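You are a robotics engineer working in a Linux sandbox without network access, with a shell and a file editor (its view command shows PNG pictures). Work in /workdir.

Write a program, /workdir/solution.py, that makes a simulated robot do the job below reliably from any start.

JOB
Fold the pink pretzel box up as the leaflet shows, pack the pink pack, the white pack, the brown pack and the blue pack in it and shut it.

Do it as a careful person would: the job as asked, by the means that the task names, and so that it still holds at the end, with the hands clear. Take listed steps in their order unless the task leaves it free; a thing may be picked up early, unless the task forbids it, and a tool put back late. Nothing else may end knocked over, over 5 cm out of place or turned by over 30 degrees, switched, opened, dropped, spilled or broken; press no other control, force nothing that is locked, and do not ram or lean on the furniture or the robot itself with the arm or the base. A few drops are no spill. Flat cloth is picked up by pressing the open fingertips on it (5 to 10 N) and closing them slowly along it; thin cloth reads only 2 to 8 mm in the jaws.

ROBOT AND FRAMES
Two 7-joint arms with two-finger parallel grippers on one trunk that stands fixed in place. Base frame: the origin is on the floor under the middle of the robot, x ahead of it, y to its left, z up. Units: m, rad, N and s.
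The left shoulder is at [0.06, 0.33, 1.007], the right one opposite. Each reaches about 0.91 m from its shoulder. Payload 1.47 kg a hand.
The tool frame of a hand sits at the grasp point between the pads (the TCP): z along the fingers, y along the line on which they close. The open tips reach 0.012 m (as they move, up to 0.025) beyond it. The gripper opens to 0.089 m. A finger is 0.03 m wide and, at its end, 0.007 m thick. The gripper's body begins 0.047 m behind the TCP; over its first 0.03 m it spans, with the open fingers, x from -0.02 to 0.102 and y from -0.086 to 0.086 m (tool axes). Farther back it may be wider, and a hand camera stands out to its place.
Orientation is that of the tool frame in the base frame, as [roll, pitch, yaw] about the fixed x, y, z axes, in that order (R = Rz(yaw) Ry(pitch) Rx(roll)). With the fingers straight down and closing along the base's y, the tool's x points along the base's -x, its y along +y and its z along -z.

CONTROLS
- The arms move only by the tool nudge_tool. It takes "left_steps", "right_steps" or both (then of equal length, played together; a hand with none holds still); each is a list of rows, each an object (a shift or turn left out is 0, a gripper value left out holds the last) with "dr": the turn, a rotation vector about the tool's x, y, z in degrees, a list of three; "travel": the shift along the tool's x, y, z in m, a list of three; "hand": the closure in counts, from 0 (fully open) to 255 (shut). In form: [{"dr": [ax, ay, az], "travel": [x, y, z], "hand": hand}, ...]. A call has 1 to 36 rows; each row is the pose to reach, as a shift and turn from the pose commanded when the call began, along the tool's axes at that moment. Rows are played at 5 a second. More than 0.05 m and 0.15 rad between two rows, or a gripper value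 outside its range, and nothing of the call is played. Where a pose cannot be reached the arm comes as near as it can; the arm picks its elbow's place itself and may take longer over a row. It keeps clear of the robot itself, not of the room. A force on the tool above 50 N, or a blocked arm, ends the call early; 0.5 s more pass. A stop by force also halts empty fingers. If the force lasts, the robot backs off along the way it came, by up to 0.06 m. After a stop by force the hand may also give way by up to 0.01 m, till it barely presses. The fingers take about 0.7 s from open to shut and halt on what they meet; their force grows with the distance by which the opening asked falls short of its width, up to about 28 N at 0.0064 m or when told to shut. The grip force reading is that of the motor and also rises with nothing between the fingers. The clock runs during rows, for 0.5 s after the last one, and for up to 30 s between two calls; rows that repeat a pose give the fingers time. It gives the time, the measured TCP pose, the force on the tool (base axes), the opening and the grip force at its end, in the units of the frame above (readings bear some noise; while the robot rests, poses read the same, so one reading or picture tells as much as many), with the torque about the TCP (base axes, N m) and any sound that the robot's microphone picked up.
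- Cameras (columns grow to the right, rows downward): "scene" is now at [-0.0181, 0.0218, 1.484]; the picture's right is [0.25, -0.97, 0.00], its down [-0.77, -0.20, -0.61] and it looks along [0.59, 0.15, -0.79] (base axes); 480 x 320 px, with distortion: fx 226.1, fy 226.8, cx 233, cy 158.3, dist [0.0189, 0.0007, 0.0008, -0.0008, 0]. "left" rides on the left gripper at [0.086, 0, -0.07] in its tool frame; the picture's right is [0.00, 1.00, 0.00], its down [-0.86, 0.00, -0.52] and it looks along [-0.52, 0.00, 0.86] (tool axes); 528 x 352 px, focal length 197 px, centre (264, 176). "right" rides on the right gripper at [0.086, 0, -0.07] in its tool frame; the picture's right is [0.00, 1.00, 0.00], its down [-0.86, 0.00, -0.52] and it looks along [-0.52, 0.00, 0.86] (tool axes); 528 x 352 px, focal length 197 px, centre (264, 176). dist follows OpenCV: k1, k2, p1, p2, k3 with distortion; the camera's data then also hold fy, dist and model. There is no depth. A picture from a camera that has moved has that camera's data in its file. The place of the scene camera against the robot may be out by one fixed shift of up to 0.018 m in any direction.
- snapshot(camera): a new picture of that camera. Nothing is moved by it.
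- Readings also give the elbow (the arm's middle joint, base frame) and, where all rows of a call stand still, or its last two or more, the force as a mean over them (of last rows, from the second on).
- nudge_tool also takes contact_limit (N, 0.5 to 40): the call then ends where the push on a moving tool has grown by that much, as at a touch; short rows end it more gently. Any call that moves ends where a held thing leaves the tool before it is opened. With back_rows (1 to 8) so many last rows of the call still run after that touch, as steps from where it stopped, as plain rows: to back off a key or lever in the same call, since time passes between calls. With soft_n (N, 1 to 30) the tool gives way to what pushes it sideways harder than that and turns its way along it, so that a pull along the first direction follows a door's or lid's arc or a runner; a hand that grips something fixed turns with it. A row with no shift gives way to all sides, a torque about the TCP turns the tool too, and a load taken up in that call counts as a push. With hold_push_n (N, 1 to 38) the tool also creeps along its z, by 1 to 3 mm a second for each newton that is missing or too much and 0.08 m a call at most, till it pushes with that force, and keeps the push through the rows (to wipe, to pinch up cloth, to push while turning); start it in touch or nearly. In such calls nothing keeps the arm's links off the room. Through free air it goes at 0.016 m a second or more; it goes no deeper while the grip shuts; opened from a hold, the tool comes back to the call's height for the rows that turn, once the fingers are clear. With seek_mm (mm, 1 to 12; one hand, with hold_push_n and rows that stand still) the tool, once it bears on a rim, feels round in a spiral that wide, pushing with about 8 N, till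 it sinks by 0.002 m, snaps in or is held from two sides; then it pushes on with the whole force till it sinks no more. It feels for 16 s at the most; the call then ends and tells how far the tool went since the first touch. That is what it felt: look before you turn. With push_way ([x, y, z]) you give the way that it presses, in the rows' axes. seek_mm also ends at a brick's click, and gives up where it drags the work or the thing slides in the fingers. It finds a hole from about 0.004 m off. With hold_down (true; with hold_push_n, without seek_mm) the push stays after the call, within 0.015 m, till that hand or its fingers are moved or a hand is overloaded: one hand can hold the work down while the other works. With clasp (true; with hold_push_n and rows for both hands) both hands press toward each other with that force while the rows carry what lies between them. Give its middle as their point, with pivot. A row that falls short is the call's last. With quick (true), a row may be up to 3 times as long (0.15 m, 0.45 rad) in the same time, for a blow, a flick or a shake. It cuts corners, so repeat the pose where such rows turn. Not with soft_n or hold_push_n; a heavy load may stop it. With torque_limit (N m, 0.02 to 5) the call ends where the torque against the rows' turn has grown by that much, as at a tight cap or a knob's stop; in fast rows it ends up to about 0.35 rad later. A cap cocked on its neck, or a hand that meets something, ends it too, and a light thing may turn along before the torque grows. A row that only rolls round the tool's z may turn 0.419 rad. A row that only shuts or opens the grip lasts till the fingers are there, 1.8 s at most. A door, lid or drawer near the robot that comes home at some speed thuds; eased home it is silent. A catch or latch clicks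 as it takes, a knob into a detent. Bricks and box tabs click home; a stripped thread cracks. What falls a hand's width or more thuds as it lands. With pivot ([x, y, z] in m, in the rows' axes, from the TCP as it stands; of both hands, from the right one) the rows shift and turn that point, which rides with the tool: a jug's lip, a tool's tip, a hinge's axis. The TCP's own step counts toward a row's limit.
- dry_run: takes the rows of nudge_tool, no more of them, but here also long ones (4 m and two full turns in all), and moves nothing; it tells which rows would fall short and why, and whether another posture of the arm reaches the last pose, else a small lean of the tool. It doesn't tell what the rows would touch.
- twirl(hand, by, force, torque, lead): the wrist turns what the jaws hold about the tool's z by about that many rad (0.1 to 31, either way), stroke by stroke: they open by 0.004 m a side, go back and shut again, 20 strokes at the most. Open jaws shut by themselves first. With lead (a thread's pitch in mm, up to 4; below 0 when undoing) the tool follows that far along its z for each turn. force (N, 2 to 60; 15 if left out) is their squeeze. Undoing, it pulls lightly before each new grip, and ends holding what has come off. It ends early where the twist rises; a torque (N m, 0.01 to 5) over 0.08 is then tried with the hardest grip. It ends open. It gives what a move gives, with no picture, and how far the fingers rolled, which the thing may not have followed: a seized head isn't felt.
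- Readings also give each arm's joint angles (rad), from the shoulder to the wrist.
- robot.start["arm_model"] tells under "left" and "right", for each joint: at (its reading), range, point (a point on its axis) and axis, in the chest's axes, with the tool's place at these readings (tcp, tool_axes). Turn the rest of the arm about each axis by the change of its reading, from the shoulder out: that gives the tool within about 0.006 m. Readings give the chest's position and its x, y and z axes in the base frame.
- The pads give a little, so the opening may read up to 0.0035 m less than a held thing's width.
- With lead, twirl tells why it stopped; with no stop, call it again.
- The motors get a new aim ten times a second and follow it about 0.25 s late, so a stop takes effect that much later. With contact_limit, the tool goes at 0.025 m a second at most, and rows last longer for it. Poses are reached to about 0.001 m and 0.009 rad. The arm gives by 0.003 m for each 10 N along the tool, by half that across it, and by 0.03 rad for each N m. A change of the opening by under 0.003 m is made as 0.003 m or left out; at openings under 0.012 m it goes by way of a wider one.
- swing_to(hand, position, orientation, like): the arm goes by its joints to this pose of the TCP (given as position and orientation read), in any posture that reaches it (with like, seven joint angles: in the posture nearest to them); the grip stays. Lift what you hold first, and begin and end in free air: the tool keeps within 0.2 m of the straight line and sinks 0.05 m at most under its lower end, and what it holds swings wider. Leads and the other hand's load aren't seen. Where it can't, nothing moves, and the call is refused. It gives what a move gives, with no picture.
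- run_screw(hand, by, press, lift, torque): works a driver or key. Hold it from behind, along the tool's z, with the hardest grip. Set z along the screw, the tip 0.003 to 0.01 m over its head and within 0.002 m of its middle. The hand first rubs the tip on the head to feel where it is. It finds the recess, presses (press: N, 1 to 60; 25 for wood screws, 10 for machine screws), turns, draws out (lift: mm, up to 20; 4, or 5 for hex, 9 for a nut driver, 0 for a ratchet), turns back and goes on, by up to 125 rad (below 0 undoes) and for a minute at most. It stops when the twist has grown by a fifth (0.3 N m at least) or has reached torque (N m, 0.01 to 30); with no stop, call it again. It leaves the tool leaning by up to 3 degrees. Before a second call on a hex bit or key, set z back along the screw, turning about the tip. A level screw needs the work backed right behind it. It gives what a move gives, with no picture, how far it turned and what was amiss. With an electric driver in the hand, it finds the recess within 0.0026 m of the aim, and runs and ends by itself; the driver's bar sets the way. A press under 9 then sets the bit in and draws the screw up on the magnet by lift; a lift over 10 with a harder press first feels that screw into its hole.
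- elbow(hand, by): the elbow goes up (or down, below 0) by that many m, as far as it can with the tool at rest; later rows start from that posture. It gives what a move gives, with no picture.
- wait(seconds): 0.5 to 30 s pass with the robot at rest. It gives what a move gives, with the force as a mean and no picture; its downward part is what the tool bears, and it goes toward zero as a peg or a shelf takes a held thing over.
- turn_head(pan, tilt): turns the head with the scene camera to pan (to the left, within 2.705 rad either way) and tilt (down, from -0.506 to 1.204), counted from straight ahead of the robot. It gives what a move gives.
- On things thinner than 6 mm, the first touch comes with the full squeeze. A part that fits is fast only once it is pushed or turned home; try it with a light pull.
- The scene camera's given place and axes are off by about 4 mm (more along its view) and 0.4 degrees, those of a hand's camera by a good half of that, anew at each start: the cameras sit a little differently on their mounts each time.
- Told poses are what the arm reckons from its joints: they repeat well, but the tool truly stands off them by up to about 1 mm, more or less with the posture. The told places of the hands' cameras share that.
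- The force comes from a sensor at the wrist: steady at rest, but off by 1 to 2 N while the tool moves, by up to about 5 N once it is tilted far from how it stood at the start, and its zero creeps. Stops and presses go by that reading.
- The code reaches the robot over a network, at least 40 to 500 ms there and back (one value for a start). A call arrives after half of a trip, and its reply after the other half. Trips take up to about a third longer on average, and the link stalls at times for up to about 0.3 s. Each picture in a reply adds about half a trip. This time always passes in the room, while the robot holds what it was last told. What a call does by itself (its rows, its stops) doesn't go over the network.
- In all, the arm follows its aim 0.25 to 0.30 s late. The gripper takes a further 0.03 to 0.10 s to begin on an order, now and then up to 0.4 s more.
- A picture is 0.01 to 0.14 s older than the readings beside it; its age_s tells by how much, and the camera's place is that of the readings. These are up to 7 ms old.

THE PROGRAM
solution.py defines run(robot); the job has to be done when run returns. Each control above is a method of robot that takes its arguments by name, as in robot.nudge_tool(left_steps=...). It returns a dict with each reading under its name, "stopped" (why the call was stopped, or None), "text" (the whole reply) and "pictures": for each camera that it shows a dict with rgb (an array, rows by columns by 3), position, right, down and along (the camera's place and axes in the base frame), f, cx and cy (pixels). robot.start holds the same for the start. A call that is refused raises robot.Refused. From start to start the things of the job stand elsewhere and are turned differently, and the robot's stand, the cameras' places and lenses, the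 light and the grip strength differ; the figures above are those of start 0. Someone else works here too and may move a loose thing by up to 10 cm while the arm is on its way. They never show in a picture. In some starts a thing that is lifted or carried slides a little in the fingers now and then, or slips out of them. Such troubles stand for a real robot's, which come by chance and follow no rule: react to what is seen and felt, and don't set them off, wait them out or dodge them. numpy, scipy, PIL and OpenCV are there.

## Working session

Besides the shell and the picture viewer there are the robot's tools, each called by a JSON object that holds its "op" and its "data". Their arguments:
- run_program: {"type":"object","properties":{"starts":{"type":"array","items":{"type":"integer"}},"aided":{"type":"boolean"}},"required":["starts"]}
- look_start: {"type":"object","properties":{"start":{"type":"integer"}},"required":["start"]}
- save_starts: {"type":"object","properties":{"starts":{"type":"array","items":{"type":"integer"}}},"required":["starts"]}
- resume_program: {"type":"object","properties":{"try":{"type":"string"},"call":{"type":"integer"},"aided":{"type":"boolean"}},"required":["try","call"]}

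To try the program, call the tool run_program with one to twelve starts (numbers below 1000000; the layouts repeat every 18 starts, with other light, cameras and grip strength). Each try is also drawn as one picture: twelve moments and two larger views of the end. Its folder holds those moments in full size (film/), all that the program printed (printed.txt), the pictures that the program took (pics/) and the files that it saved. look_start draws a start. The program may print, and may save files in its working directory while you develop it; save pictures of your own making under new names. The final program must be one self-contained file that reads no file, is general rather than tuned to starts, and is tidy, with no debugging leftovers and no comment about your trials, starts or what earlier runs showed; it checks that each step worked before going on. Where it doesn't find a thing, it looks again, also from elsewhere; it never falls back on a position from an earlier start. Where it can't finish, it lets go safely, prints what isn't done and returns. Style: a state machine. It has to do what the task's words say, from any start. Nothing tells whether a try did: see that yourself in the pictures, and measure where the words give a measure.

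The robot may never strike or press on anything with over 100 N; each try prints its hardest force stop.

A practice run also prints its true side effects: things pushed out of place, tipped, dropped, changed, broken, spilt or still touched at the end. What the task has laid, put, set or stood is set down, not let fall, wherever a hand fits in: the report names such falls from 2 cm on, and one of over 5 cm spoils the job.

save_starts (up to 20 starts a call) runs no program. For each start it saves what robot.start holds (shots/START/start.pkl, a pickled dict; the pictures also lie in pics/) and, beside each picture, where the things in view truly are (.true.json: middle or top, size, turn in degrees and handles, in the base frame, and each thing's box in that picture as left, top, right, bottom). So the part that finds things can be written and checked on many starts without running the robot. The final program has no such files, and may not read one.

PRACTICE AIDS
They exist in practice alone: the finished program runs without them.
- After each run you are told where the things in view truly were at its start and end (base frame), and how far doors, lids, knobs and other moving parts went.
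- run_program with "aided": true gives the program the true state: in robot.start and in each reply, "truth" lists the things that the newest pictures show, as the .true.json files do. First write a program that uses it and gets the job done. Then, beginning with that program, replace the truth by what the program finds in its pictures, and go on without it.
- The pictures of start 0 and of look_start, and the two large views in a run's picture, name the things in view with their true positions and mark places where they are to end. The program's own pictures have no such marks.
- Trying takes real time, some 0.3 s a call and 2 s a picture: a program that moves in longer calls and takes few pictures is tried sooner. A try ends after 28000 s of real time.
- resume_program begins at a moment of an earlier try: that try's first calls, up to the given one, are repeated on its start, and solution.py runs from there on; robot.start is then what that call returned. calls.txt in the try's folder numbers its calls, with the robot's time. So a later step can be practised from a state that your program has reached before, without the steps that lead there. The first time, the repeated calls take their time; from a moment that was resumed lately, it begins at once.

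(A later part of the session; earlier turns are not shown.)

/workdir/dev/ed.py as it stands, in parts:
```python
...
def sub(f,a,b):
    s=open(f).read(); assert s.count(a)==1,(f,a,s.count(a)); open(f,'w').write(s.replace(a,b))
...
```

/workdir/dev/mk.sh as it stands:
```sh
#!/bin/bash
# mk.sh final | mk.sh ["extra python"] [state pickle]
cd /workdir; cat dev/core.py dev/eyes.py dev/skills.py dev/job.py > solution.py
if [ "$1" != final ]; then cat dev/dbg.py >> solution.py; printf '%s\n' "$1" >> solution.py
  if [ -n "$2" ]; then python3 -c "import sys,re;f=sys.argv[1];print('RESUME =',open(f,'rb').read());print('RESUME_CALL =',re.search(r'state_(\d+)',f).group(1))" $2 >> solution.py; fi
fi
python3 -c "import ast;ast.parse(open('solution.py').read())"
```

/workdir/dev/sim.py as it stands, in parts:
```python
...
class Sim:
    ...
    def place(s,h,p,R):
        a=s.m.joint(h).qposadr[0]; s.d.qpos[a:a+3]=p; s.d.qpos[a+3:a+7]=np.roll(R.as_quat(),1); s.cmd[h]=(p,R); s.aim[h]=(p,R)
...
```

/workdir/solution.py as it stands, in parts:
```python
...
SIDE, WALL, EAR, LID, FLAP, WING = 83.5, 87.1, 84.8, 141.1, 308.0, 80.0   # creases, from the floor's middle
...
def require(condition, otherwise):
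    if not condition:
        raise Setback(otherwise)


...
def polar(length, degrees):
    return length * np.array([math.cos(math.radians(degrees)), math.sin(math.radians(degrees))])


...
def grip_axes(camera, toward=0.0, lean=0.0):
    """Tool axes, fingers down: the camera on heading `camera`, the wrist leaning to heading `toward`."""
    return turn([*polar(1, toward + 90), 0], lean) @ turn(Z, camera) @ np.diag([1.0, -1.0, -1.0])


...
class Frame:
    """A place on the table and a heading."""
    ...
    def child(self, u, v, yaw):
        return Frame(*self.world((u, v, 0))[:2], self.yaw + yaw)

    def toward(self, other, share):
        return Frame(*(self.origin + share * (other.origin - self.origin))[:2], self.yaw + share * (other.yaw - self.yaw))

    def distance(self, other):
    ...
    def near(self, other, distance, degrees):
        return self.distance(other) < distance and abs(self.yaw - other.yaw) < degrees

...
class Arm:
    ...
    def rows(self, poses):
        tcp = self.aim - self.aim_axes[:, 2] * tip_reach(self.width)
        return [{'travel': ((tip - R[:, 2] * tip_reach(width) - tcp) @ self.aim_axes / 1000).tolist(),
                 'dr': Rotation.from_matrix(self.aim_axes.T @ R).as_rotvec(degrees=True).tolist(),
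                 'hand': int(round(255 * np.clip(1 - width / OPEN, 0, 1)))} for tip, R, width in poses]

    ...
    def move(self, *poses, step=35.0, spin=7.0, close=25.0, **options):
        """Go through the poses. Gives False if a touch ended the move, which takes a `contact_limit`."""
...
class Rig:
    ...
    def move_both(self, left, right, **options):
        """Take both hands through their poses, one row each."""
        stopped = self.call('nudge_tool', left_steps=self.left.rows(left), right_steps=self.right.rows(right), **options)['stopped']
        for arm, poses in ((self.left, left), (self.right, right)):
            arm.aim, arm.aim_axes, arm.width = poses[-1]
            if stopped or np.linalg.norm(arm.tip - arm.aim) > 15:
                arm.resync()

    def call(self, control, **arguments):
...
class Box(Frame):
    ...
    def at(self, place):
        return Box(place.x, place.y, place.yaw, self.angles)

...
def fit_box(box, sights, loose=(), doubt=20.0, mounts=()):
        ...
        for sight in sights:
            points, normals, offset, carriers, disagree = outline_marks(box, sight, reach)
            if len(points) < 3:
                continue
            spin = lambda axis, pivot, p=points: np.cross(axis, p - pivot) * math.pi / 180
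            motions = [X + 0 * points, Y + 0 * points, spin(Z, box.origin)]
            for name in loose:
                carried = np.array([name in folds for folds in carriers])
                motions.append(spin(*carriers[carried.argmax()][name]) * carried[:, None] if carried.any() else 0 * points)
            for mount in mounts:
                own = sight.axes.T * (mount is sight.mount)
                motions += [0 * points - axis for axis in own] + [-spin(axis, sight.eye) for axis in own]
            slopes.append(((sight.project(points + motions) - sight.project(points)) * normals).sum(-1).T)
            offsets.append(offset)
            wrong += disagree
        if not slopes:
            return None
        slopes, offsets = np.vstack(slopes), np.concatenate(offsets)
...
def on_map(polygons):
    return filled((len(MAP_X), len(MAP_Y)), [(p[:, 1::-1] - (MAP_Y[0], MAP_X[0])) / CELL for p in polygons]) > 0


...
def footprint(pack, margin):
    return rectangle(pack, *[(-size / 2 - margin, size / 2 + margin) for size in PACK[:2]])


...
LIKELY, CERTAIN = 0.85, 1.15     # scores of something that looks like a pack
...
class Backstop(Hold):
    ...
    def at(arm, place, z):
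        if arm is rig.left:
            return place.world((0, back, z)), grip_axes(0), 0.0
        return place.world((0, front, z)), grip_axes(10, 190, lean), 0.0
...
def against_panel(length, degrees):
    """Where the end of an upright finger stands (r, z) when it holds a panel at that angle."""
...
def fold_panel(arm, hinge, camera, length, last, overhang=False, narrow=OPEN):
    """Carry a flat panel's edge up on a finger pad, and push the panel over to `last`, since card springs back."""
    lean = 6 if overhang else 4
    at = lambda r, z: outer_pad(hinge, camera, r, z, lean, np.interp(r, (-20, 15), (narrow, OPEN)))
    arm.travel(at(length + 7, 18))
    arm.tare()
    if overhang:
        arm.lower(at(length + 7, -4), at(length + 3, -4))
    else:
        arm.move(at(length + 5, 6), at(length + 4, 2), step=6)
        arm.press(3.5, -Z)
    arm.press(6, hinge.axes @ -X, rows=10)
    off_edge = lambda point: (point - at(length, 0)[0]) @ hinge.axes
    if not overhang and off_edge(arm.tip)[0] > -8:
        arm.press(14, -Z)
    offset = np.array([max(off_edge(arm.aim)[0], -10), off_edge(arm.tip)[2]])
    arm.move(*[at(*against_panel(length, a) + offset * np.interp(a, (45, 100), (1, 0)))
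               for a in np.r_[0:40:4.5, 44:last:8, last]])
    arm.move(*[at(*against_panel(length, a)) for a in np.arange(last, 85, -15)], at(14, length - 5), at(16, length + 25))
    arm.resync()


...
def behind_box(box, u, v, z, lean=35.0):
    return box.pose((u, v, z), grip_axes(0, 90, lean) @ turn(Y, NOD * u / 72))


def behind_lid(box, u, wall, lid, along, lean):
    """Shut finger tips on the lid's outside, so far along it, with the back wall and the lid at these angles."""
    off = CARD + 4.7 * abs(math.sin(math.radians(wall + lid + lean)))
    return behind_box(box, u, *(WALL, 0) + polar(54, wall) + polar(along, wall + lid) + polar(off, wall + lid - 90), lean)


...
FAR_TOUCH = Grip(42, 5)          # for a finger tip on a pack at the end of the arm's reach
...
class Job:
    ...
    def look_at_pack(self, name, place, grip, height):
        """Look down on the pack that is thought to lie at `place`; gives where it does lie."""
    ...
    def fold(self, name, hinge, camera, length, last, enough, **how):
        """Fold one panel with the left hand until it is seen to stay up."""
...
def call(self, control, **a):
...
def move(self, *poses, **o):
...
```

```bash
cd /workdir && cat dev/job.py
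```

```text
# ---------------------------------------------------------------- the job

STEPS = {'fold_sides': 'the sides are not up', 'fold_ears': 'the ears are not in',
         'raise_front': 'the front wall is not up', 'lock_front': 'the inner wall is not in its slots',
         'raise_back': 'the back wall is not up', 'fold_wings': 'the wings and the flap are not in',
         'fill': 'not every pack is in the box', 'shut': 'the lid is not shut'}
FOLDS = {'fold_sides': [[f'{side} side'] for side in SIDES],                  # what each step may leave half done
         'fold_ears': [[f'{side} {end} ear'] for side in SIDES for end in ENDS],
         'raise_front': [['front wall', 'wall top']], 'lock_front': [['front wall', 'wall top'], ['inner wall']],
         'raise_back': [['back wall', 'lid'], ['flap']], 'fold_wings': [['lid'], ['far wing'], ['near wing'], ['flap']],
         'shut': [['back wall', 'lid'], ['flap']]}
TRAY = {'far side': 90, 'near side': 90, 'front wall': 90, 'wall top': 87, 'inner wall': 93,
        'far front ear': 90, 'near front ear': 90}
# colour: where it is set down in the box (u, v, heading), how far it is pushed aside, where it is gripped
STOWAGE = {'pink': ((22, -33, 90), -23, 0), 'white': ((-34, -21, 0), -23, 0),
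           'brown': ((-22, 39, 90), 23, 0), 'blue': ((24, 47, 0), 0, 22)}
EAR_IN = 36                      # further in than this, an ear hides behind the rest of the box
MOST_SURVEYS, MOST_VISITS = 8, 30                                # of one state, at any one stage of the job


class Job:
    """The state machine. Each state gives the next one; after a setback it goes on with a new survey."""

    def __init__(self, robot):
        self.rig = Rig(robot)
        self.left, self.right = self.rig.left, self.rig.right
        self.todo, self.to_stow = list(STEPS), list(STOWAGE)
        self.box, self.table, self.packs = Box(500, 150, 0), None, {}
        self.hold, self.load, self.calibrated = None, None, False

    def run(self):
        state, visits = self.survey, Counter()
        while state:
            visit = state, len(self.todo), len(self.to_stow)
            visits[visit] += 1
            if visits[visit] > (MOST_SURVEYS if state == self.survey else MOST_VISITS):
                self.let_go()
                break
            try:
                state = state()
            except (Setback, ValueError, cv2.error) as reason:
                print(f'{state.__name__}: {reason}')
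                self.let_go()
                state = self.survey
        print('Not done: ' + ', '.join(STEPS[step] for step in self.todo) + '.' if self.todo else 'Done.')

    def next_step(self):
        return getattr(self, self.todo[0])

    def step_done(self):
        self.todo.pop(0)
        return self.next_step() if self.todo else None

    def let_go(self):
        """Put down what is held and lift both hands clear, whatever has happened."""
        holder, self.hold = self.hold and self.hold.hand, None
        for arm in (self.left, self.right) if holder == 'right' else (self.right, self.left):
            for action in (self.put_down, self.open_up, lambda arm: arm.withdraw(150)):
                try:
                    action(arm)
                except Setback as reason:
                    print(f'letting go: {reason}')

    def put_down(self, arm):
        """Take a pack that is still in the fingers back to where it came from; note where one that is not has fallen."""
        if arm.carrying:
            name, grip = self.load
            if arm.blocked:
                carry_pack(arm, self.packs[name], grip, HIGH + 6)
                set_pack_down(arm, self.packs[name], grip)
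            else:
                self.packs[name] = Frame(*arm.tip[:2], heading(arm.axes[:, 0]))

    def open_up(self, arm):
        """Open wide, so that no sprung panel stays wedged between the fingers."""
        arm.carrying = False
        if arm.opening > 1.5 and arm.height < 230:
            arm.move(arm.shifted(width=OPEN), close=12)

    # ------------------------------------------------------------ where things are and where they belong

    @property
    def locked(self):
        return 'lock_front' not in self.todo

    def loose_folds(self, box):
        return [name for name, angle in box.angles.items() if angle and not (self.locked and name in TRAY)]

    @property
    def loose(self):
        return self.loose_folds(self.box)

    def in_place(self, distance, degrees):
        """Whether the box stands well for the next step; a lid that is on its way up can be shut anywhere."""
        return self.box.near(self.station(self.locked), distance, degrees) or (self.box.lid_is_up and not self.to_stow)

    def station(self, locked):
        """Where the box is worked on: there the panels that are to be lifted next overhang the table's edge."""
        inward, y, yaw = (135, 20, 18) if locked else (88, 130, -16)
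        y -= np.interp(self.table.edge, (270, 380), (50, 0))         # the left hand cannot work close to its shoulder
        return Frame(self.table.edge + inward, np.clip(y, self.table.left_end - 650, self.table.left_end - 375), yaw)

    def check_box(self, sight, held=False):
        """Follow the box in a new picture."""
        box = fit_box(self.box, [sight], self.loose, 2.0 if held else 20.0)
        require(box or held, 'the box is not where it was')
        self.box = box or self.box
        return sight

    def stand_by(self, arm):
        """Wait beside the box, looking at it."""
        v, z = (-190, 165) if arm is self.right else (290, 280 if self.box.lid_is_up else 165)
        place = self.box.pose((10, v, z), grip_axes(0), arm.width)
        if not arm.is_at(place):
            arm.travel(place)
        return arm.look()

    def unpin(self):
        if self.hold:
            arm, self.hold = getattr(self, self.hold.hand), None
            arm.withdraw()
            self.stand_by(arm)

    def pin(self, hold):
        """Have one hand pin the box in this way; gives the other hand."""
        arm, other = (self.left, self.right) if hold.hand == 'left' else (self.right, self.left)
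        if self.hold is not hold:
            self.unpin()
            self.check_box(self.stand_by(other))
            arm.travel(hold.over(self.box, 110 - hold.point[2]))
            self.check_box(other.look())
            require(self.in_place(14, 4), 'the box has moved')
            hold.apply(arm, self.box)
            self.hold, self.box = hold, self.box.folded(hold.folds)
            self.check_box(other.look())
        return other

    # ------------------------------------------------------------ getting ready

    def survey(self):
        """Find the table, the box and the packs, looking from other places until they are all plain to see."""
        sights, box, found = [], None, {}
        for x, spread in ((500, 0), (640, -60), (430, 120)):
            for arm, y in ((self.left, 290 + spread), (self.right, -230 - spread)):
                arm.travel(BASE.pose((x, y, 285), grip_axes(0, 180, 25)), height=240)
            sights += [self.left.look(), self.right.look()]
            box = box or self.find_box(sights[-2:])
            if box:
                self.box = box
                if not self.calibrated:
                    box = self.calibrate(sights[-2:])
                self.table = Table(sights)
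                found = find_packs(sights, self.table)
                if all(name in found and found[name][0] > CERTAIN for name in self.to_stow):
                    break
        require(box, 'the box was not found')
        self.packs.update({name: place for name, (score, place) in found.items() if score > CERTAIN or name not in self.packs})
        require(set(self.to_stow) <= set(self.packs), 'a pack was not found')
        return self.clear

    def find_box(self, sights):
        """The box as it was last seen or with the folds of the step in hand read anew, whichever fits better."""
        guesses = [search_box(self.box, sights)]
        if not self.calibrated:
            return self.fit_with_mounts(guesses[0], sights)
        for _ in range(2):
            box = guesses[-1]
            for names in FOLDS.get(self.todo[0], ()):
                box = read_folds(box, sights, *names)
            guesses.append(search_box(box, sights))
        fits = [fit_box(box, sights, self.loose_folds(box)) for box in guesses]
        return max(filter(None, fits), key=lambda fit: fit.agreement, default=None)

    def fit_with_mounts(self, box, sights):
        self.left.mount[:] = self.right.mount[:] = 0
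        return fit_box(box, sights, mounts=(self.left.mount, self.right.mount))

    def calibrate(self, sights):
        """Find how the hand cameras sit on their mounts, from views of the blank from several sides."""
        for arm, v, heading in ((self.left, 200, 90), (self.left, -10, -90), (self.right, -140, -90)):
            x, y, _ = self.box.world((0, v, 0))
            if arm is self.right:
                self.left.travel(BASE.pose((430, 450, 240), grip_axes(0)))
                y = min(y, 60)
            arm.travel(BASE.pose((min(x - 30, 540), y, 200), grip_axes(heading)))
            sights = sights + [arm.look()]
        box = self.fit_with_mounts(self.box, sights)
        require(box, 'the views of the blank do not agree')
        self.box, self.calibrated = box, True
        return box

    def work_area(self):
        """A map of all that the box and the fingers will still sweep over."""
        stops = [self.box] + [self.station(locked) for locked in (False, True)[self.locked:]]
        areas = []
        for start, end in zip(stops, stops[1:]):
            front = -135 if end.yaw == stops[-1].yaw else -228
            areas += [rectangle(start.toward(end, share), (-160, 160), (front, 380)) for share in np.linspace(0, 1, 8)]
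        return on_map(areas)

    def parking_place(self, name, pack, grip):
        """The nearest roomy place for that pack from which an upright hand can take it."""
        xs, ys, _ = np.moveaxis(table_grid(MAP_X, MAP_Y, 0), -1, 0)
        others = [footprint(place, 12) for other, place in self.packs.items() if other != name]
        taken = ~self.table.bare | on_map(others + [corners for corners, _ in self.box.faces().values()])
        shoulder, busy = self.right.kinematics.shoulder, self.work_area()
        handy = (np.hypot(xs - shoulder[0], ys - shoulder[1]) < 660) & (xs < self.table.edge + 250)
        options = []
        for yaw in (pack.yaw,) if grip.lean else (0, 90, -90):
            in_the_way = share_under(busy, yaw, 43, 48) > 0.001
            fits = handy & (share_under(taken, yaw, 44, 48) < 0.001) & ~(in_the_way & (grip.lean == 0))
            cost = (np.hypot(xs - pack.x, ys - pack.y) + abs(wrapped(yaw - pack.yaw)) / 3 + 150 * in_the_way
                    + 900 * share_under(taken & (xs > self.table.edge + 10), yaw, 70, 85)
                    + 3 * np.maximum(self.table.edge + 75 - xs, 0))
            options += [(cost[i, j], Frame(xs[i, j], ys[i, j], yaw)) for i, j in np.argwhere(fits)]
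        tried = []
        for _, place in sorted(options, key=lambda option: option[0]):
            if not any(place.near(other, 25, 1) for other in tried):
                if grip.suits(self.right, place) and Grip().suits(self.right, place):
                    return place
                tried.append(place)
        raise Setback(f'there is no room for the {name} pack')

    def plan_grip(self, pack, behind=0.0):
        """The end of the pack to turn the camera to, and the grip, that keep the hand back from the table's rear.

        For a pack that is out of the fingers' range it gives the way out to it, and FAR_TOUCH.
        """
        outward = heading(pack.origin - self.right.kinematics.shoulder)
        body = np.array([(x, y, -70) for x, y in ((102, -35), (102, 35), (0, -86), (0, 86))])
        options = []
        for lean in (0, 10, 20, 28, 36):
            for end in (0, 180):
                grip, turned = Grip(lean, behind), Frame(pack.x, pack.y, wrapped(pack.yaw + end))
                askew = abs(wrapped(turned.yaw - outward))
                tip, R, _ = grip.pose(turned, 0)
                rear = ((tip + body @ R.T) @ (1, 0, -0.45)).max() + 0.45 * TABLE - self.table.edge
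                if askew < (100 if lean else 160) and grip.suits(self.right, turned):
                    options.append((max(rear, 360) + 0.4 * lean + 0.02 * askew, turned, grip))
        return min(options, key=lambda option: option[0])[1:] if options else (Frame(pack.x, pack.y, outward), FAR_TOUCH)

    def make_way(self, arm):
        """Take a hand out of the other one's way."""
        place = BASE.pose((self.table.edge + 60, 470 if arm is self.left else -330, 220), grip_axes(0), arm.width)
        if not arm.is_at(place):
            arm.travel(place)

    def look_at_pack(self, name, place, grip, height):
        """Look down on the pack that is thought to lie at `place`; gives where it does lie."""
        pose = over_pack(self.right, place, grip, height)
        if not self.right.is_at(pose):
            self.right.move(pose, close=35)
        seen = refine_pack(self.right.look(), name, place)
        del self.packs[name]
        require(seen, f'the {name} pack is not where it was')
        self.packs[name] = seen
        return seen

    def in_the_box(self, place):
        return self.locked and np.abs(self.box.local(place.origin)).max() < WALL

    def roomier_place(self, name, place):
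        """A place near a hemmed-in pack at which the fingers fit round it."""
        if self.in_the_box(place):
            return self.box.child(*STOWAGE[name][0])
        return max((place.child(0, y, 0) for y in (-35, 35)), key=lambda side: self.table.bare[on_map([footprint(side, 15)])].mean())

    def approach(self, place, grip):
        if np.linalg.norm((self.left.tip - place.origin)[:2]) < 330 or self.left.tip[1] < place.y + 200:
            self.make_way(self.left)
        self.right.travel(over_pack(self.right, place, grip, 110))

    def pick_up(self, name, place, grip):
        """Close in on a pack, looking again on the way, and grip it. Gives False if it turns out to lie elsewhere."""
        self.approach(place, grip)
        for height in (110, 65, 65, 65):
            before, place = place, self.look_at_pack(name, place, grip, height)
            if not place.near(before, 25, 25):
                return False
            if height < 100 and place.near(before, 6, 8):
                break
        if not take_pack(self.right, place, grip):
            if not self.look_at_pack(name, place, grip, 65).near(place, 6, 8):
                return False
            draw_pack(self.right, place, self.roomier_place(name, place), Grip(grip.lean))
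            raise Setback(f'the {name} pack could not be gripped where it lay')
        self.table.bare |= on_map([footprint(place, 8)])
        self.load = name, grip
        return True

    def draw_nearer(self, name, place):
        self.approach(place, FAR_TOUCH)
        if self.look_at_pack(name, place, FAR_TOUCH, 110).distance(place) < 6:
            goal = place.child(-50, 0, 0)
            draw_pack(self.right, place, goal, FAR_TOUCH)
            self.look_at_pack(name, goal, FAR_TOUCH, 110)

    def park(self, name):
        """Move a pack to a bare place that is easy to reach."""
        place, grip = self.plan_grip(self.packs[name])
        if grip is FAR_TOUCH:
            return self.draw_nearer(name, place)
        goal = self.parking_place(name, place, grip)
        if self.pick_up(name, place, grip):
            carry_pack(self.right, goal, grip, LOW if 'fold_sides' in self.todo else HIGH)
            set_pack_down(self.right, goal, grip)
            self.packs[name] = goal

    def clear(self):
        """Park the next pack that is in the way or awkward to reach."""
        busy = self.work_area()
        for name in sorted(self.to_stow, key=lambda name: self.packs[name].x):
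            place, grip = self.plan_grip(self.packs[name])
            if grip.lean or (np.any(busy & on_map([footprint(place, 0)])) and not self.in_the_box(place)):
                self.park(name)
                return self.clear
        return self.align

    def align(self):
        """Bring the box to its station."""
        goal = self.station(self.locked)
        self.unpin()
        self.check_box(self.stand_by(self.left))
        for _ in range(6):
            if self.in_place(5, 2):
                return self.next_step()
            if self.locked:
                grip_front_wall(self.right, self.box)
                slide_by_front_wall(self.right, self.box, goal)
                release_front_wall(self.right)
            else:
                drag(self.rig, self.box, goal)
            self.box = self.box.at(goal)
            sight = self.stand_by(self.left)
            self.box = search_box(self.box, [sight])
            self.check_box(sight)
        raise Setback('the box would not come to its station')

    # ------------------------------------------------------------ the leaflet's steps

    def fold(self, name, hinge, camera, length, last, enough, **how):
        """Fold one panel with the left hand until it is seen to stay up."""
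        for _ in range(5):
            if self.box.angles[name] >= enough:
                return
            fold_panel(self.left, hinge(), camera, length, last, **how)
            self.left.move(hinge().pose((8, 0, 150), grip_axes(camera), OPEN))
            sight = self.left.look()
            self.box = read_folds(self.box.folded({name: last / 2}), [sight], name)
            self.check_box(sight, held=True)
        require(self.box.angles[name] >= enough, f'the {name} would not stay up')

    def fold_sides(self):
        self.pin(FLOOR_FRONT)
        for side, s in SIDES.items():
            self.fold(side + ' side', lambda: self.box.child(s * SIDE, 40, 90 - 90 * s), 90 * s, 54, 149, 48,
                      overhang=side == 'near')
        return self.step_done()

    def ears_out(self, end):
        return [side for side in SIDES if self.box.angles[f'{side} {end} ear'] < EAR_IN]

    def fold_ears(self):
        for end, hold in (('back', FLOOR_FRONT), ('front', FLOOR_BACK)):
            for _ in range(3):
                ears = {side: f'{side} {end} ear' for side in self.ears_out(end)}
                if not ears:
                    break
                arm = self.pin(hold)
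                arm.move(arm.shifted(width=0), close=45)
                for side, ear in ears.items():
                    fold_ear(arm, self.box, side, end)
                    self.box = self.box.folded({ear: 83, side + ' side': 58})
                sight = self.stand_by(arm)
                for ear in ears.values():
                    seen = read_folds(self.box, [sight], ear)
                    if seen.angles[ear] < EAR_IN:
                        self.box = seen
                self.check_box(sight, held=True)
            require(not self.ears_out(end), f'a {end} ear would not stay in')
        return self.step_done()

    def square_sides(self):
        """Stand the sides upright and keep them so by pressing on the back ears."""
        if self.hold is not BACK_EARS:
            arm = self.pin(FLOOR_BACK)
            arm.move(arm.shifted(width=0), close=45)
            for side in SIDES:
                straighten_side(arm, self.box, side)
                self.box = self.box.folded({side + ' side': 74})
            self.stand_by(arm)
            self.pin(BACK_EARS)

    def raise_front(self):
        self.pin(FLOOR_BACK)
        for _ in range(3):
            raise_front_wall(self.right, self.box)
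            sight = self.stand_by(self.right)
            self.box = read_folds(self.box.folded({'front wall': 45, 'wall top': 8}), [sight], 'front wall')
            self.check_box(sight, held=True)
            if self.box.angles['front wall'] > 25:
                return self.step_done()
        raise Setback('the front wall would not stay up')

    def lock_front(self):
        self.square_sides()
        self.rig.clicks = 0
        before, self.box = self.box, self.box.folded({'front wall': 49, 'wall top': 39, 'inner wall': 64})
        roll_inner_wall(self.right, before)
        self.hold = None
        self.left.withdraw(85)
        press_tabs(self.left, self.right, self.box)
        release_front_wall(self.right)
        self.box = self.box.folded(TRAY)
        self.stand_by(self.right)
        require(self.rig.clicks >= 2, 'the tabs did not click home')
        self.step_done()
        return self.align

    def raise_back(self):
        self.check_box(self.stand_by(self.left))
        grip_front_wall(self.right, self.box)
        for side in SIDES:
            tuck_ear(self.left, self.box, side)
            self.box = self.box.folded({side + ' back ear': 90})
        self.stand_by(self.left)
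        release_front_wall(self.right)
        self.pin(FLOOR_MIDDLE)
        raise_back_wall(self.left, self.box)
        self.box = self.box.folded({'back wall': 3, 'lid': 8, 'flap': 34})
        return self.step_done()

    def fold_wings(self):
        self.pin(LID_FLAT)
        self.box = self.box.folded({'back wall': 0, 'lid': 0})
        for side, s in SIDES.items():
            self.fold(side + ' wing', lambda: self.box.child(s * WING, 248, 90 - 90 * s), 90 * s, 46, 175, 80,
                      overhang=side == 'near')
        self.fold('flap', lambda: self.box.child(15, FLAP, 90), -90, 45, 158, 70, narrow=40)
        self.stand_by(self.left)
        self.unpin()
        self.check_box(self.left.look())
        return self.step_done()

    def fill(self):
        """Put the next pack in the box; one that has fallen into it, or lies askew there, is taken up again for that."""
        arm, name = self.right, self.to_stow[0]
        (u, v, yaw), push, behind = STOWAGE[name]
        place, grip = self.plan_grip(self.packs[name], behind)
        if grip.lean:
            self.park(name)
        if grip.lean or not self.pick_up(name, place, grip):
            return self.clear
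        if self.box.local(place.origin)[1] < -150:
            carry_pack(arm, self.box.child(u, -155, yaw), grip, LOW)
        carry_pack(arm, self.box.child(u, v, yaw), grip, HIGH)
        seen = fit_box(self.box, [self.stand_by(self.left)], self.loose)
        require(seen and seen.near(self.box, 5, 2.5), 'the box has moved')
        goal = self.box.child(u, v, yaw)
        set_pack_down(arm, goal, grip, CARD)
        require(self.look_at_pack(name, goal, grip, 80).near(goal, 6 if push else 15, 10), f'the {name} pack lies askew')
        if push:
            push_pack(arm, goal, push)
            goal = goal.child(0, push, 0)
            require(self.look_at_pack(name, goal, grip, 80).near(goal, 12, 15), f'the {name} pack did not move aside')
        self.to_stow.pop(0)
        return self.fill if self.to_stow else self.step_done()

    def shut(self):
        self.pin(FRONT_STOP)
        stand_lid_up(self.left, self.box)
        tip_lid(self.left, self.box, (62, 35, 18, 38), (77, 34, 18, 35), (90, 35, 18, 34), (90, 48, 20, 32),
                (90, 60, 30, 28), (90, 65, 55, 24), (90, 68, 90, 22))
        self.hold = None
        steer_flap(self.right, self.box)
        tip_lid(self.left, self.box, (90, 74, 90, 18), (90, 78.5, 90, 14))
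        self.right.move(before_box(self.box, -112, 66), before_box(self.box, -200, 130), step=15)
        self.box = self.box.folded({'back wall': 88, 'lid': 89, 'flap': 90})
        press_lid_home(self.left, self.box)
        self.stand_by(self.left)
        sight = self.stand_by(self.right)
        self.box = read_folds(self.box, [sight], 'lid')
        require(self.box.angles['lid'] > 82, 'the lid sprang open')
        return self.step_done()


def run(robot):
    Job(robot).run()
```

```bash
cd /workdir && cat dev/dbg.py; cat dev/lg.sh; cat dev/ed.py; ls runs | tail -20
```

```text
# ================================================================ debugging wrapper (not in the final program)
import pickle, traceback, sys, time
np.set_printoptions(suppress=True, precision=1, linewidth=200)
TEXTS = open('texts.txt', 'w'); LOG = open('log.txt', 'w'); SEEN = {}; SHOTS = []; J = [None]; CALLS = [0]
NAMES = {'left side': 'near side', 'right side': 'far side', 'lid flap': 'flap', 'left lid wing': 'near wing', 'right lid wing': 'far wing',
         **{f'{a} {e} ear': f'{b} {e} ear' for a, b in (('left', 'near'), ('right', 'far')) for e in ENDS}}
def log(*a): print(*a, file=LOG, flush=True)
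def short(n): return ''.join(w[0] for w in n.split()) if ' ' in n else n[:2]
def truth():
    return {NAMES.get(n, n): t for t in J[0].rig.reply.get('truth', []) for n in [t['name'].replace('pink pretzel box ', '')]}
def true_pose():
    T = truth()
    if 'pink pretzel box' not in T: return None
    t = T['pink pretzel box']; A = [(0, 0)]; B = [t['centre'][:2]]
    for n, uv in (('back wall', (0, WALL)), ('front wall', (0, -WALL)), ('far side', (SIDE, 0)), ('near side', (-SIDE, 0))):
        if n in T: A.append(uv); B.append(T[n]['pivot'][:2])
    A = np.array(A, float) @ (1, 1j); B = np.array(B) * 1000 @ (1, 1j)
    r = np.vdot(A - A.mean(), B - B.mean()); r = r / abs(r) if len(A) > 2 else np.exp(1j * math.radians(t['yaw'])); c = B.mean() - r * A.mean()
    return Frame(c.real, c.imag, math.degrees(np.angle(r)))
def changes():
    out = []
    for n, t in truth().items():
        if 'now' in t and n in PANELS and abs(t['now'] - SEEN.get(n, 0)) > 2.5: SEEN[n] = t['now']; out.append(f"{short(n)}={t['now']:.0f}")
    return ' '.join(out)
def fr(f): return 'None' if f is None else f'[{f.x:.0f} {f.y:.0f} {f.yaw:.1f}]'
_call = Rig.call
def call(self, control, **a):
    CALLS[0] += 1
    if control in ('nudge_tool', 'swing_to'): who = sys._getframe(2).f_code.co_name + '<' + sys._getframe(3).f_code.co_name
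    try: r = _call(self, control, **a)
    except Setback as e: CALLS[0] -= 1; log('   REFUSED', str(e)[:150]); raise
    print(f'#{CALLS[0]}', control, ' | '.join(l for l in r.get('text', '').splitlines() if not re.match(r'(left|right)_|chest|head|time_s|\w+ joints allow', l))[:700], file=TEXTS, flush=True)
    if control in ('nudge_tool', 'swing_to'):
        arm = self.left if 'left_steps' in a or a.get('hand') == 'left' else self.right; b = J[0].box
        log(f"   #{CALLS[0]} t{r['time_s']:.0f} {arm.hand[0]} {who} {b.local(arm.tip)} F{arm.force @ b.axes} w{arm.opening:.1f}", changes(), (r['stopped'] or '')[:90], r.get('heard') or '')
        r.pop('heard', None)
    return r
Rig.call = call
_look = Arm.look
def look(self):
    s = _look(self); p = self.rig.reply['pictures'][self.hand]; s.index = len(SHOTS)
    SHOTS.append(dict({k: v for k, v in p.items() if k != 'rgb'}, rgb=cv2.imencode('.png', np.asarray(p['rgb'], np.uint8))[1], hand=self.hand, mount=self.mount.copy(),
                      truth=self.rig.reply.get('truth'), box=(J[0].box.x, J[0].box.y, J[0].box.yaw, dict(J[0].box.angles)), call=CALLS[0]))
    return s
Arm.look = look
_fit = fit_box
def fit_box(box, sights, loose=(), *a, **k):
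    b = _fit(box, sights, loose, *a, **k); t = true_pose(); T = truth()
    log('  FIT', [s.index for s in sights], fr(b), '%.2f' % getattr(b, 'agreement', 0), 'err', '' if not (b and t) else f'{t.local(b.origin)[:2]} {b.yaw - t.yaw:.1f}',
        ' '.join(f"{short(n)}={b.angles[n]:.0f}" + (f"({T[n]['now']:.0f})" if n in T else '') for n in loose) if b else fr(t), changes())
    return b
_read = read_folds
def read_folds(box, sights, *names):
    b = _read(box, sights, *names); T = truth(); log('  READ', [s.index for s in sights], *[f"{n} {b.angles[n]} {T[n]['now'] if n in T else ''}" for n in names]); return b
_refine = refine_pack
def refine_pack(sight, name, place):
    p = _refine(sight, name, place); t = truth().get(name + ' pack'); f = t and Frame(t['centre'][0] * 1000, t['centre'][1] * 1000, t['yaw'] + 90)
    log('  PACK', name, sight.index, 'guess', fr(place), 'seen', fr(p), 'err', p.local(f.origin)[:2] if p and f else fr(f), *([] if not t else ['z', round(t['centre'][2] * 1000 - 750), 'tilt', t.get('tilt')])); return p
_sag = Kinematics.sag
def sag(self, a, b):
    s = _sag(self, a, b)
    if s > 20: log('  SAG', round(s), sys._getframe(2).f_code.co_name, sys._getframe(3).f_code.co_name)
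    return s
Kinematics.sag = sag
INJECT = None
_move = Arm.move
def move(self, *poses, **o):
    if INJECT and self.carrying and self.blocked and 'contact_limit' not in o and sys._getframe(3).f_code.co_name != 'put_down':
        ps = self.subdivide(poses, o.get('step', 35.0), o.get('spin', 7.0), 25.0)
        hit = [i for i, p in enumerate(ps) if INJECT[0].random() < INJECT[1](J[0].box.local(p[0]))]
        if hit:
            i = hit[0]; self.carrying = False; log('INJECT', J[0].load[0], J[0].box.local(ps[i][0]))
            nxt = ps[min(i + 1, len(ps) - 1)]
            _move(self, *ps[:i], (*ps[i][:2], 56), (*nxt[:2], 62), step=60, spin=8.5); _move(self, self.shifted(Z * 45, 62)); _move(self, self.shifted(width=49)); self.carrying = True
            raise Setback('injected slip')
    return _move(self, *poses, **o)
Arm.move = move
def staged(name):
    f = getattr(Job, name)
    def g(self):
        j = self; log(f"STATE {name} #{CALLS[0]} t{self.rig.reply['time_s']:.0f}")
        pickle.dump(dict(todo=j.todo, to_stow=j.to_stow, box=(j.box.x, j.box.y, j.box.yaw, j.box.angles), table=j.table and vars(j.table), packs={n: (p.x, p.y, p.yaw) for n, p in j.packs.items()},
                         hold=[k for k, v in globals().items() if isinstance(v, Hold) and v is j.hold], calibrated=j.calibrated, state=name, model={k: j.rig.robot.start[k] for k in ('arm_model', 'chest position')},
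                         arms=[(a.aim, a.aim_axes, a.width, a.zero, a.mount, a.strained) for a in (j.left, j.right)]), open(f'state_{CALLS[0]}_{name}.pkl', 'wb'))
        if name in STOP_AT: return None
        try: out = f(self)
        except Setback as e: 
            log('SETBACK', name, e); FAILS.append(1)
            if len(FAILS) > MAX_FAILS: print('ABORT', name, e); return None
            raise
        if name == 'survey': log('  table', j.table.edge, j.table.left_end, {n: fr(p) for n, p in j.packs.items()}, j.left.mount, j.right.mount)
        return out
    g.__name__ = name; setattr(Job, name, g)
FAILS = []; STOP_AT = (); MAX_FAILS = 2; RESUME = None
for n in ('survey', 'clear', 'align', *STEPS): staged(n)
def run(robot):
    s = RESUME and pickle.loads(RESUME)
    if s: robot.start.update(s['model']); CALLS[0] = RESUME_CALL
    j = J[0] = Job(robot)
    if s:
        j.todo, j.to_stow, j.box, j.calibrated = s['todo'], s['to_stow'], Box(*s['box']), s['calibrated']
        if s['table']: j.table = Table.__new__(Table); vars(j.table).update(s['table'])
        j.packs = {n: Frame(*p) for n, p in s['packs'].items()}; j.hold = globals()[s['hold'][0]] if s['hold'] else None
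        for a, v in zip((j.left, j.right), s['arms']): a.aim, a.aim_axes, a.width, a.zero, a.mount, a.strained = v
        first = [getattr(j, s['state'])]; survey = j.survey
        def entry():
            if first: return first.pop()()
            return survey()
        entry.__name__ = 'survey'; j.survey = entry
    try: j.run()
    except Exception: log(traceback.format_exc()); print(traceback.format_exc()[-400:])
    pickle.dump(SHOTS, open('shots.pkl', 'wb')); log('END', j.rig.reply['time_s'], j.todo)
#!/bin/bash
# lg.sh RUN [from-call [to-call]] : summary, or every line between two calls
f=/workdir/runs/$1/log.txt
if [ -z "$2" ]; then grep -E "^(STATE|SETBACK|END|[A-Za-z]*Error)|None" $f | awk '/^STATE/{printf "%s%s ", $2, $3; next}{print "\n" $0}' | cut -c1-900; echo
else awk -v a=$2 -v b=${3:-99999} '{if(match($0,/#[0-9]+/))n=substr($0,RSTART+1,RLENGTH-1)+0} n>=a&&n<=b' $f | grep -vE "travel<|withdraw<" | sed -E 's/ +/ /g; s/\[ /[/g; s/stopped in row/STOP/; s/the force on the tool changed.*//' | cut -c1-200; fi
c='dev/core.py'; k='dev/skills.py'; j='dev/job.py'; e='dev/eyes.py'; d='dev/dbg.py'
def sub(f,a,b):
    s=open(f).read(); assert s.count(a)==1,(f,a,s.count(a)); open(f,'w').write(s.replace(a,b))
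def between(f,a,b,new):
    s=open(f).read(); assert s.count(a)==1,(f,a,s.count(a)); i=s.index(a); m=s.index(b,i+1) if b else len(s); open(f,'w').write(s[:i]+new+s[m:])
089_start16
089_start17
090_start15
091_start18
091_start19
091_start20
091_start21
091_start22
091_start23
091_start24
091_start25
092_start20
093_start26
093_start27
093_start28
093_start29
093_start37
093_start38
094_start0
094_start10
```

```bash
cd /workdir && cp -r dev /tmp/dev_backup && mkdir -p dev/bak2 && cp dev/core.py dev/eyes.py dev/skills.py dev/job.py dev/bak2/ && dev/mk.sh final && awk 'length>120{print FILENAME":"FNR": "length}' dev/core.py dev/eyes.py dev/skills.py dev/job.py; python3 -m pyflakes solution.py 2>&1 | head; python3 - <<'E'
import ast,re,collections
s=open('solution.py').read()
t=ast.parse(s)
names=collections.Counter(re.findall(r'[A-Za-z_]\w*',s))
for n in ast.walk(t):
    if isinstance(n,(ast.FunctionDef,ast.ClassDef)) and names[n.name]<2: print('unused def',n.name)
    if isinstance(n,ast.Name) and isinstance(n.ctx,ast.Store) and names[n.id]<2: print('unused name',n.id,n.lineno)
    if isinstance(n,ast.Attribute) and isinstance(n.ctx,ast.Store) and names[n.attr]<2: print('unused attr',n.attr,n.lineno)
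for f in ast.walk(t):
    if isinstance(f,ast.FunctionDef):
        loads={n.id for n in ast.walk(f) if isinstance(n,ast.Name) and isinstance(n.ctx,ast.Load)}
        st={n.id for n in ast.walk(f) if isinstance(n,ast.Name) and isinstance(n.ctx,ast.Store)}|{a.arg for a in f.args.args}
        u=st-loads-{'_','self'}
        if u: print(f.name,u)
E
```

```text
dev/core.py:79: 122
dev/core.py:300: 132
dev/eyes.py:213: 123
dev/skills.py:135: 121
dev/skills.py:272: 122
dev/job.py:67: 121
dev/job.py:159: 127
dev/job.py:242: 121
dev/job.py:268: 133
dev/job.py:448: 121
dev/job.py:463: 121
python3.13: No module named pyflakes
```

```bash
cd /workdir && ls start0/pics runs/093_start38 | head -60; dev/lg.sh 093_start38; dev/lg.sh 093_start28; nproc; free -g
```

```text
runs/093_start38:
calls.txt
film.png
log.txt
printed.txt
shots.pkl
solution.py
state_0_survey.pkl
state_113_fold_ears.pkl
state_13_clear.pkl
state_156_raise_front.pkl
state_164_lock_front.pkl
state_216_align.pkl
state_228_raise_back.pkl
state_25_clear.pkl
state_272_fold_wings.pkl
state_323_fill.pkl
state_346_fill.pkl
state_369_fill.pkl
state_38_clear.pkl
state_392_fill.pkl
state_404_align.pkl
state_404_clear.pkl
state_405_align.pkl
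state_405_clear.pkl
state_405_fill.pkl
state_406_align.pkl
state_406_clear.pkl
state_406_fill.pkl
state_407_align.pkl
state_407_clear.pkl
state_407_fill.pkl
state_408_align.pkl
state_408_clear.pkl
state_408_fill.pkl
state_409_align.pkl
state_409_clear.pkl
state_409_fill.pkl
state_410_align.pkl
state_410_clear.pkl
state_410_fill.pkl
state_411_align.pkl
state_411_clear.pkl
state_411_fill.pkl
state_412_align.pkl
state_412_clear.pkl
state_412_fill.pkl
state_413_align.pkl
state_413_clear.pkl
state_413_fill.pkl
state_414_align.pkl
state_414_clear.pkl
state_414_fill.pkl
state_415_align.pkl
state_415_clear.pkl
state_415_fill.pkl
state_416_align.pkl
state_416_clear.pkl
state_416_fill.pkl
state_417_align.pkl
survey#0 clear#13 clear#25 clear#38 clear#51 align#51 fold_sides#84 fold_ears#113 raise_front#156 lock_front#164 align#216 raise_back#228 fold_wings#272 fill#323 fill#346 fill#369 fill#392 clear#404 align#404 fill#405 clear#405 align#405 fill#406 clear#406 align#406 fill#407 clear#407 align#407 fill#408 clear#408 align#408 fill#409 clear#409 align#409 fill#410 clear#410 align#410 fill#411 clear#411 align#411 fill#412 clear#412 align#412 fill#413 clear#413 align#413 fill#414 clear#414 align#414 fill#415 clear#415 align#415 fill#416 clear#416 align#416 fill#417 clear#417 align#417 fill#418 clear#418 align#418 fill#419 clear#419 align#419 fill#420 clear#420 align#420 fill#421 clear#421 align#421 fill#422 clear#422 align#422 fill#423 clear#423 align#423 fill#424 clear#424 align#424 fill#425 clear#425 align#425 fill#426 clear#426 align#426 fill#427 clear#427 align#427 fill#428 clear#428 align
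END 704.8 ['fill', 'shut']

survey#0 clear#15 clear#27 
SETBACK clear the right hand lost what it held
survey#43 clear#49 clear#61 clear#74 clear#87 align#87 fold_sides#105 fold_ears#134 raise_front#177 lock_front#185 
SETBACK lock_front the inner wall did not come down against the front wall
survey#226 clear#234 align#234 lock_front#251 align#314 raise_back#326 fold_wings#370 fill#421 fill#444 fill#467 fill#490 shut#508 
END 902.2 []

2
               total        used        free      shared  buff/cache   available
Mem:               3           0           2           0           1           3
Swap:              0           0           0
```

```bash
cd /workdir && python3 - <<'E'
exec(open('dev/ed.py').read())
sub(c,"""        return Frame(*(self.origin + share * (other.origin - self.origin))[:2], self.yaw + share * (other.yaw - self.yaw))
""","""        x, y, _ = self.origin + share * (other.origin - self.origin)
        return Frame(x, y, self.yaw + share * (other.yaw - self.yaw))
""")
sub(c,"""        stopped = self.call('nudge_tool', left_steps=self.left.rows(left), right_steps=self.right.rows(right), **options)['stopped']
""","""        stopped = self.call('nudge_tool', left_steps=self.left.rows(left), right_steps=self.right.rows(right),
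                            **options)['stopped']
""")
sub(e,"""                motions.append(spin(*carriers[carried.argmax()][name]) * carried[:, None] if carried.any() else 0 * points)
""","""                hinge = carriers[carried.argmax()].get(name)
                motions.append(spin(*hinge) * carried[:, None] if hinge else 0 * points)
""")
sub(k,"""    arm.move(*[at(*against_panel(length, a)) for a in np.arange(last, 85, -15)], at(14, length - 5), at(16, length + 25))
""","""    arm.move(*[at(*against_panel(length, a)) for a in np.arange(last, 85, -15)],
             at(14, length - 5), at(16, length + 25))
""")
sub(k,"""    return behind_box(box, u, *(WALL, 0) + polar(54, wall) + polar(along, wall + lid) + polar(off, wall + lid - 90), lean)
""","""    v, z = (WALL, 0) + polar(54, wall) + polar(along, wall + lid) + polar(off, wall + lid - 90)
    return behind_box(box, u, v, z, lean)
""")
sub(j,'''"""Take a pack that is still in the fingers back to where it came from; note where one that is not has fallen."""''',
      '''"""Take a pack that is still in the fingers back to where it came from, or note where it has fallen."""''')
sub(j,"""        self.packs.update({name: place for name, (score, place) in found.items() if score > CERTAIN or name not in self.packs})
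""","""        self.packs.update({name: place for name, (score, place) in found.items()
                           if score > CERTAIN or name not in self.packs})
""")
sub(j,"""        return min(options, key=lambda option: option[0])[1:] if options else (Frame(pack.x, pack.y, outward), FAR_TOUCH)
""","""        if not options:
            return Frame(pack.x, pack.y, outward), FAR_TOUCH
        return min(options, key=lambda option: option[0])[1:]
""")
sub(j,"""        return max((place.child(0, y, 0) for y in (-35, 35)), key=lambda side: self.table.bare[on_map([footprint(side, 15)])].mean())
""","""        return max((place.child(0, y, 0) for y in (-35, 35)),
                   key=lambda side: self.table.bare[on_map([footprint(side, 15)])].mean())
""")
sub(j,"""            self.fold(side + ' wing', lambda: self.box.child(s * WING, 248, 90 - 90 * s), 90 * s, 46, 175, 80,""",
"""            self.fold(side + ' wing', lambda: self.box.child(s * WING, 248, 90 - 90 * s), 90 * s, 46, 175, 80,""")
sub(j,'''"""Put the next pack in the box; one that has fallen into it, or lies askew there, is taken up again for that."""''',
      '''"""Put the next pack in the box; one that has fallen into it, or lies askew there, is taken up again."""''')
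sub(j,"""        require(self.look_at_pack(name, goal, grip, 80).near(goal, 6 if push else 15, 10), f'the {name} pack lies askew')
""","""        place = self.look_at_pack(name, goal, grip, 80)
        require(place.near(goal, 6 if push else 15, 10), f'the {name} pack lies askew')
""")
sub(j,"""            require(self.look_at_pack(name, goal, grip, 80).near(goal, 12, 15), f'the {name} pack did not move aside')
""","""            place = self.look_at_pack(name, goal, grip, 80)
            require(place.near(goal, 12, 15), f'the {name} pack did not move aside')
""")
sub(j,"""        for arm, v, heading in ((self.left, 200, 90)""","""        for arm, v, camera in ((self.left, 200, 90)""")
sub(j,"""200), grip_axes(heading)))""","""200), grip_axes(camera)))""")
E
dev/mk.sh final; awk 'length>120{print FILENAME":"FNR": "length}' solution.py; wc solution.py; grep -n "truth\|open(\|pickle" solution.py
```

```text
 1557  8930 73946 solution.py
```

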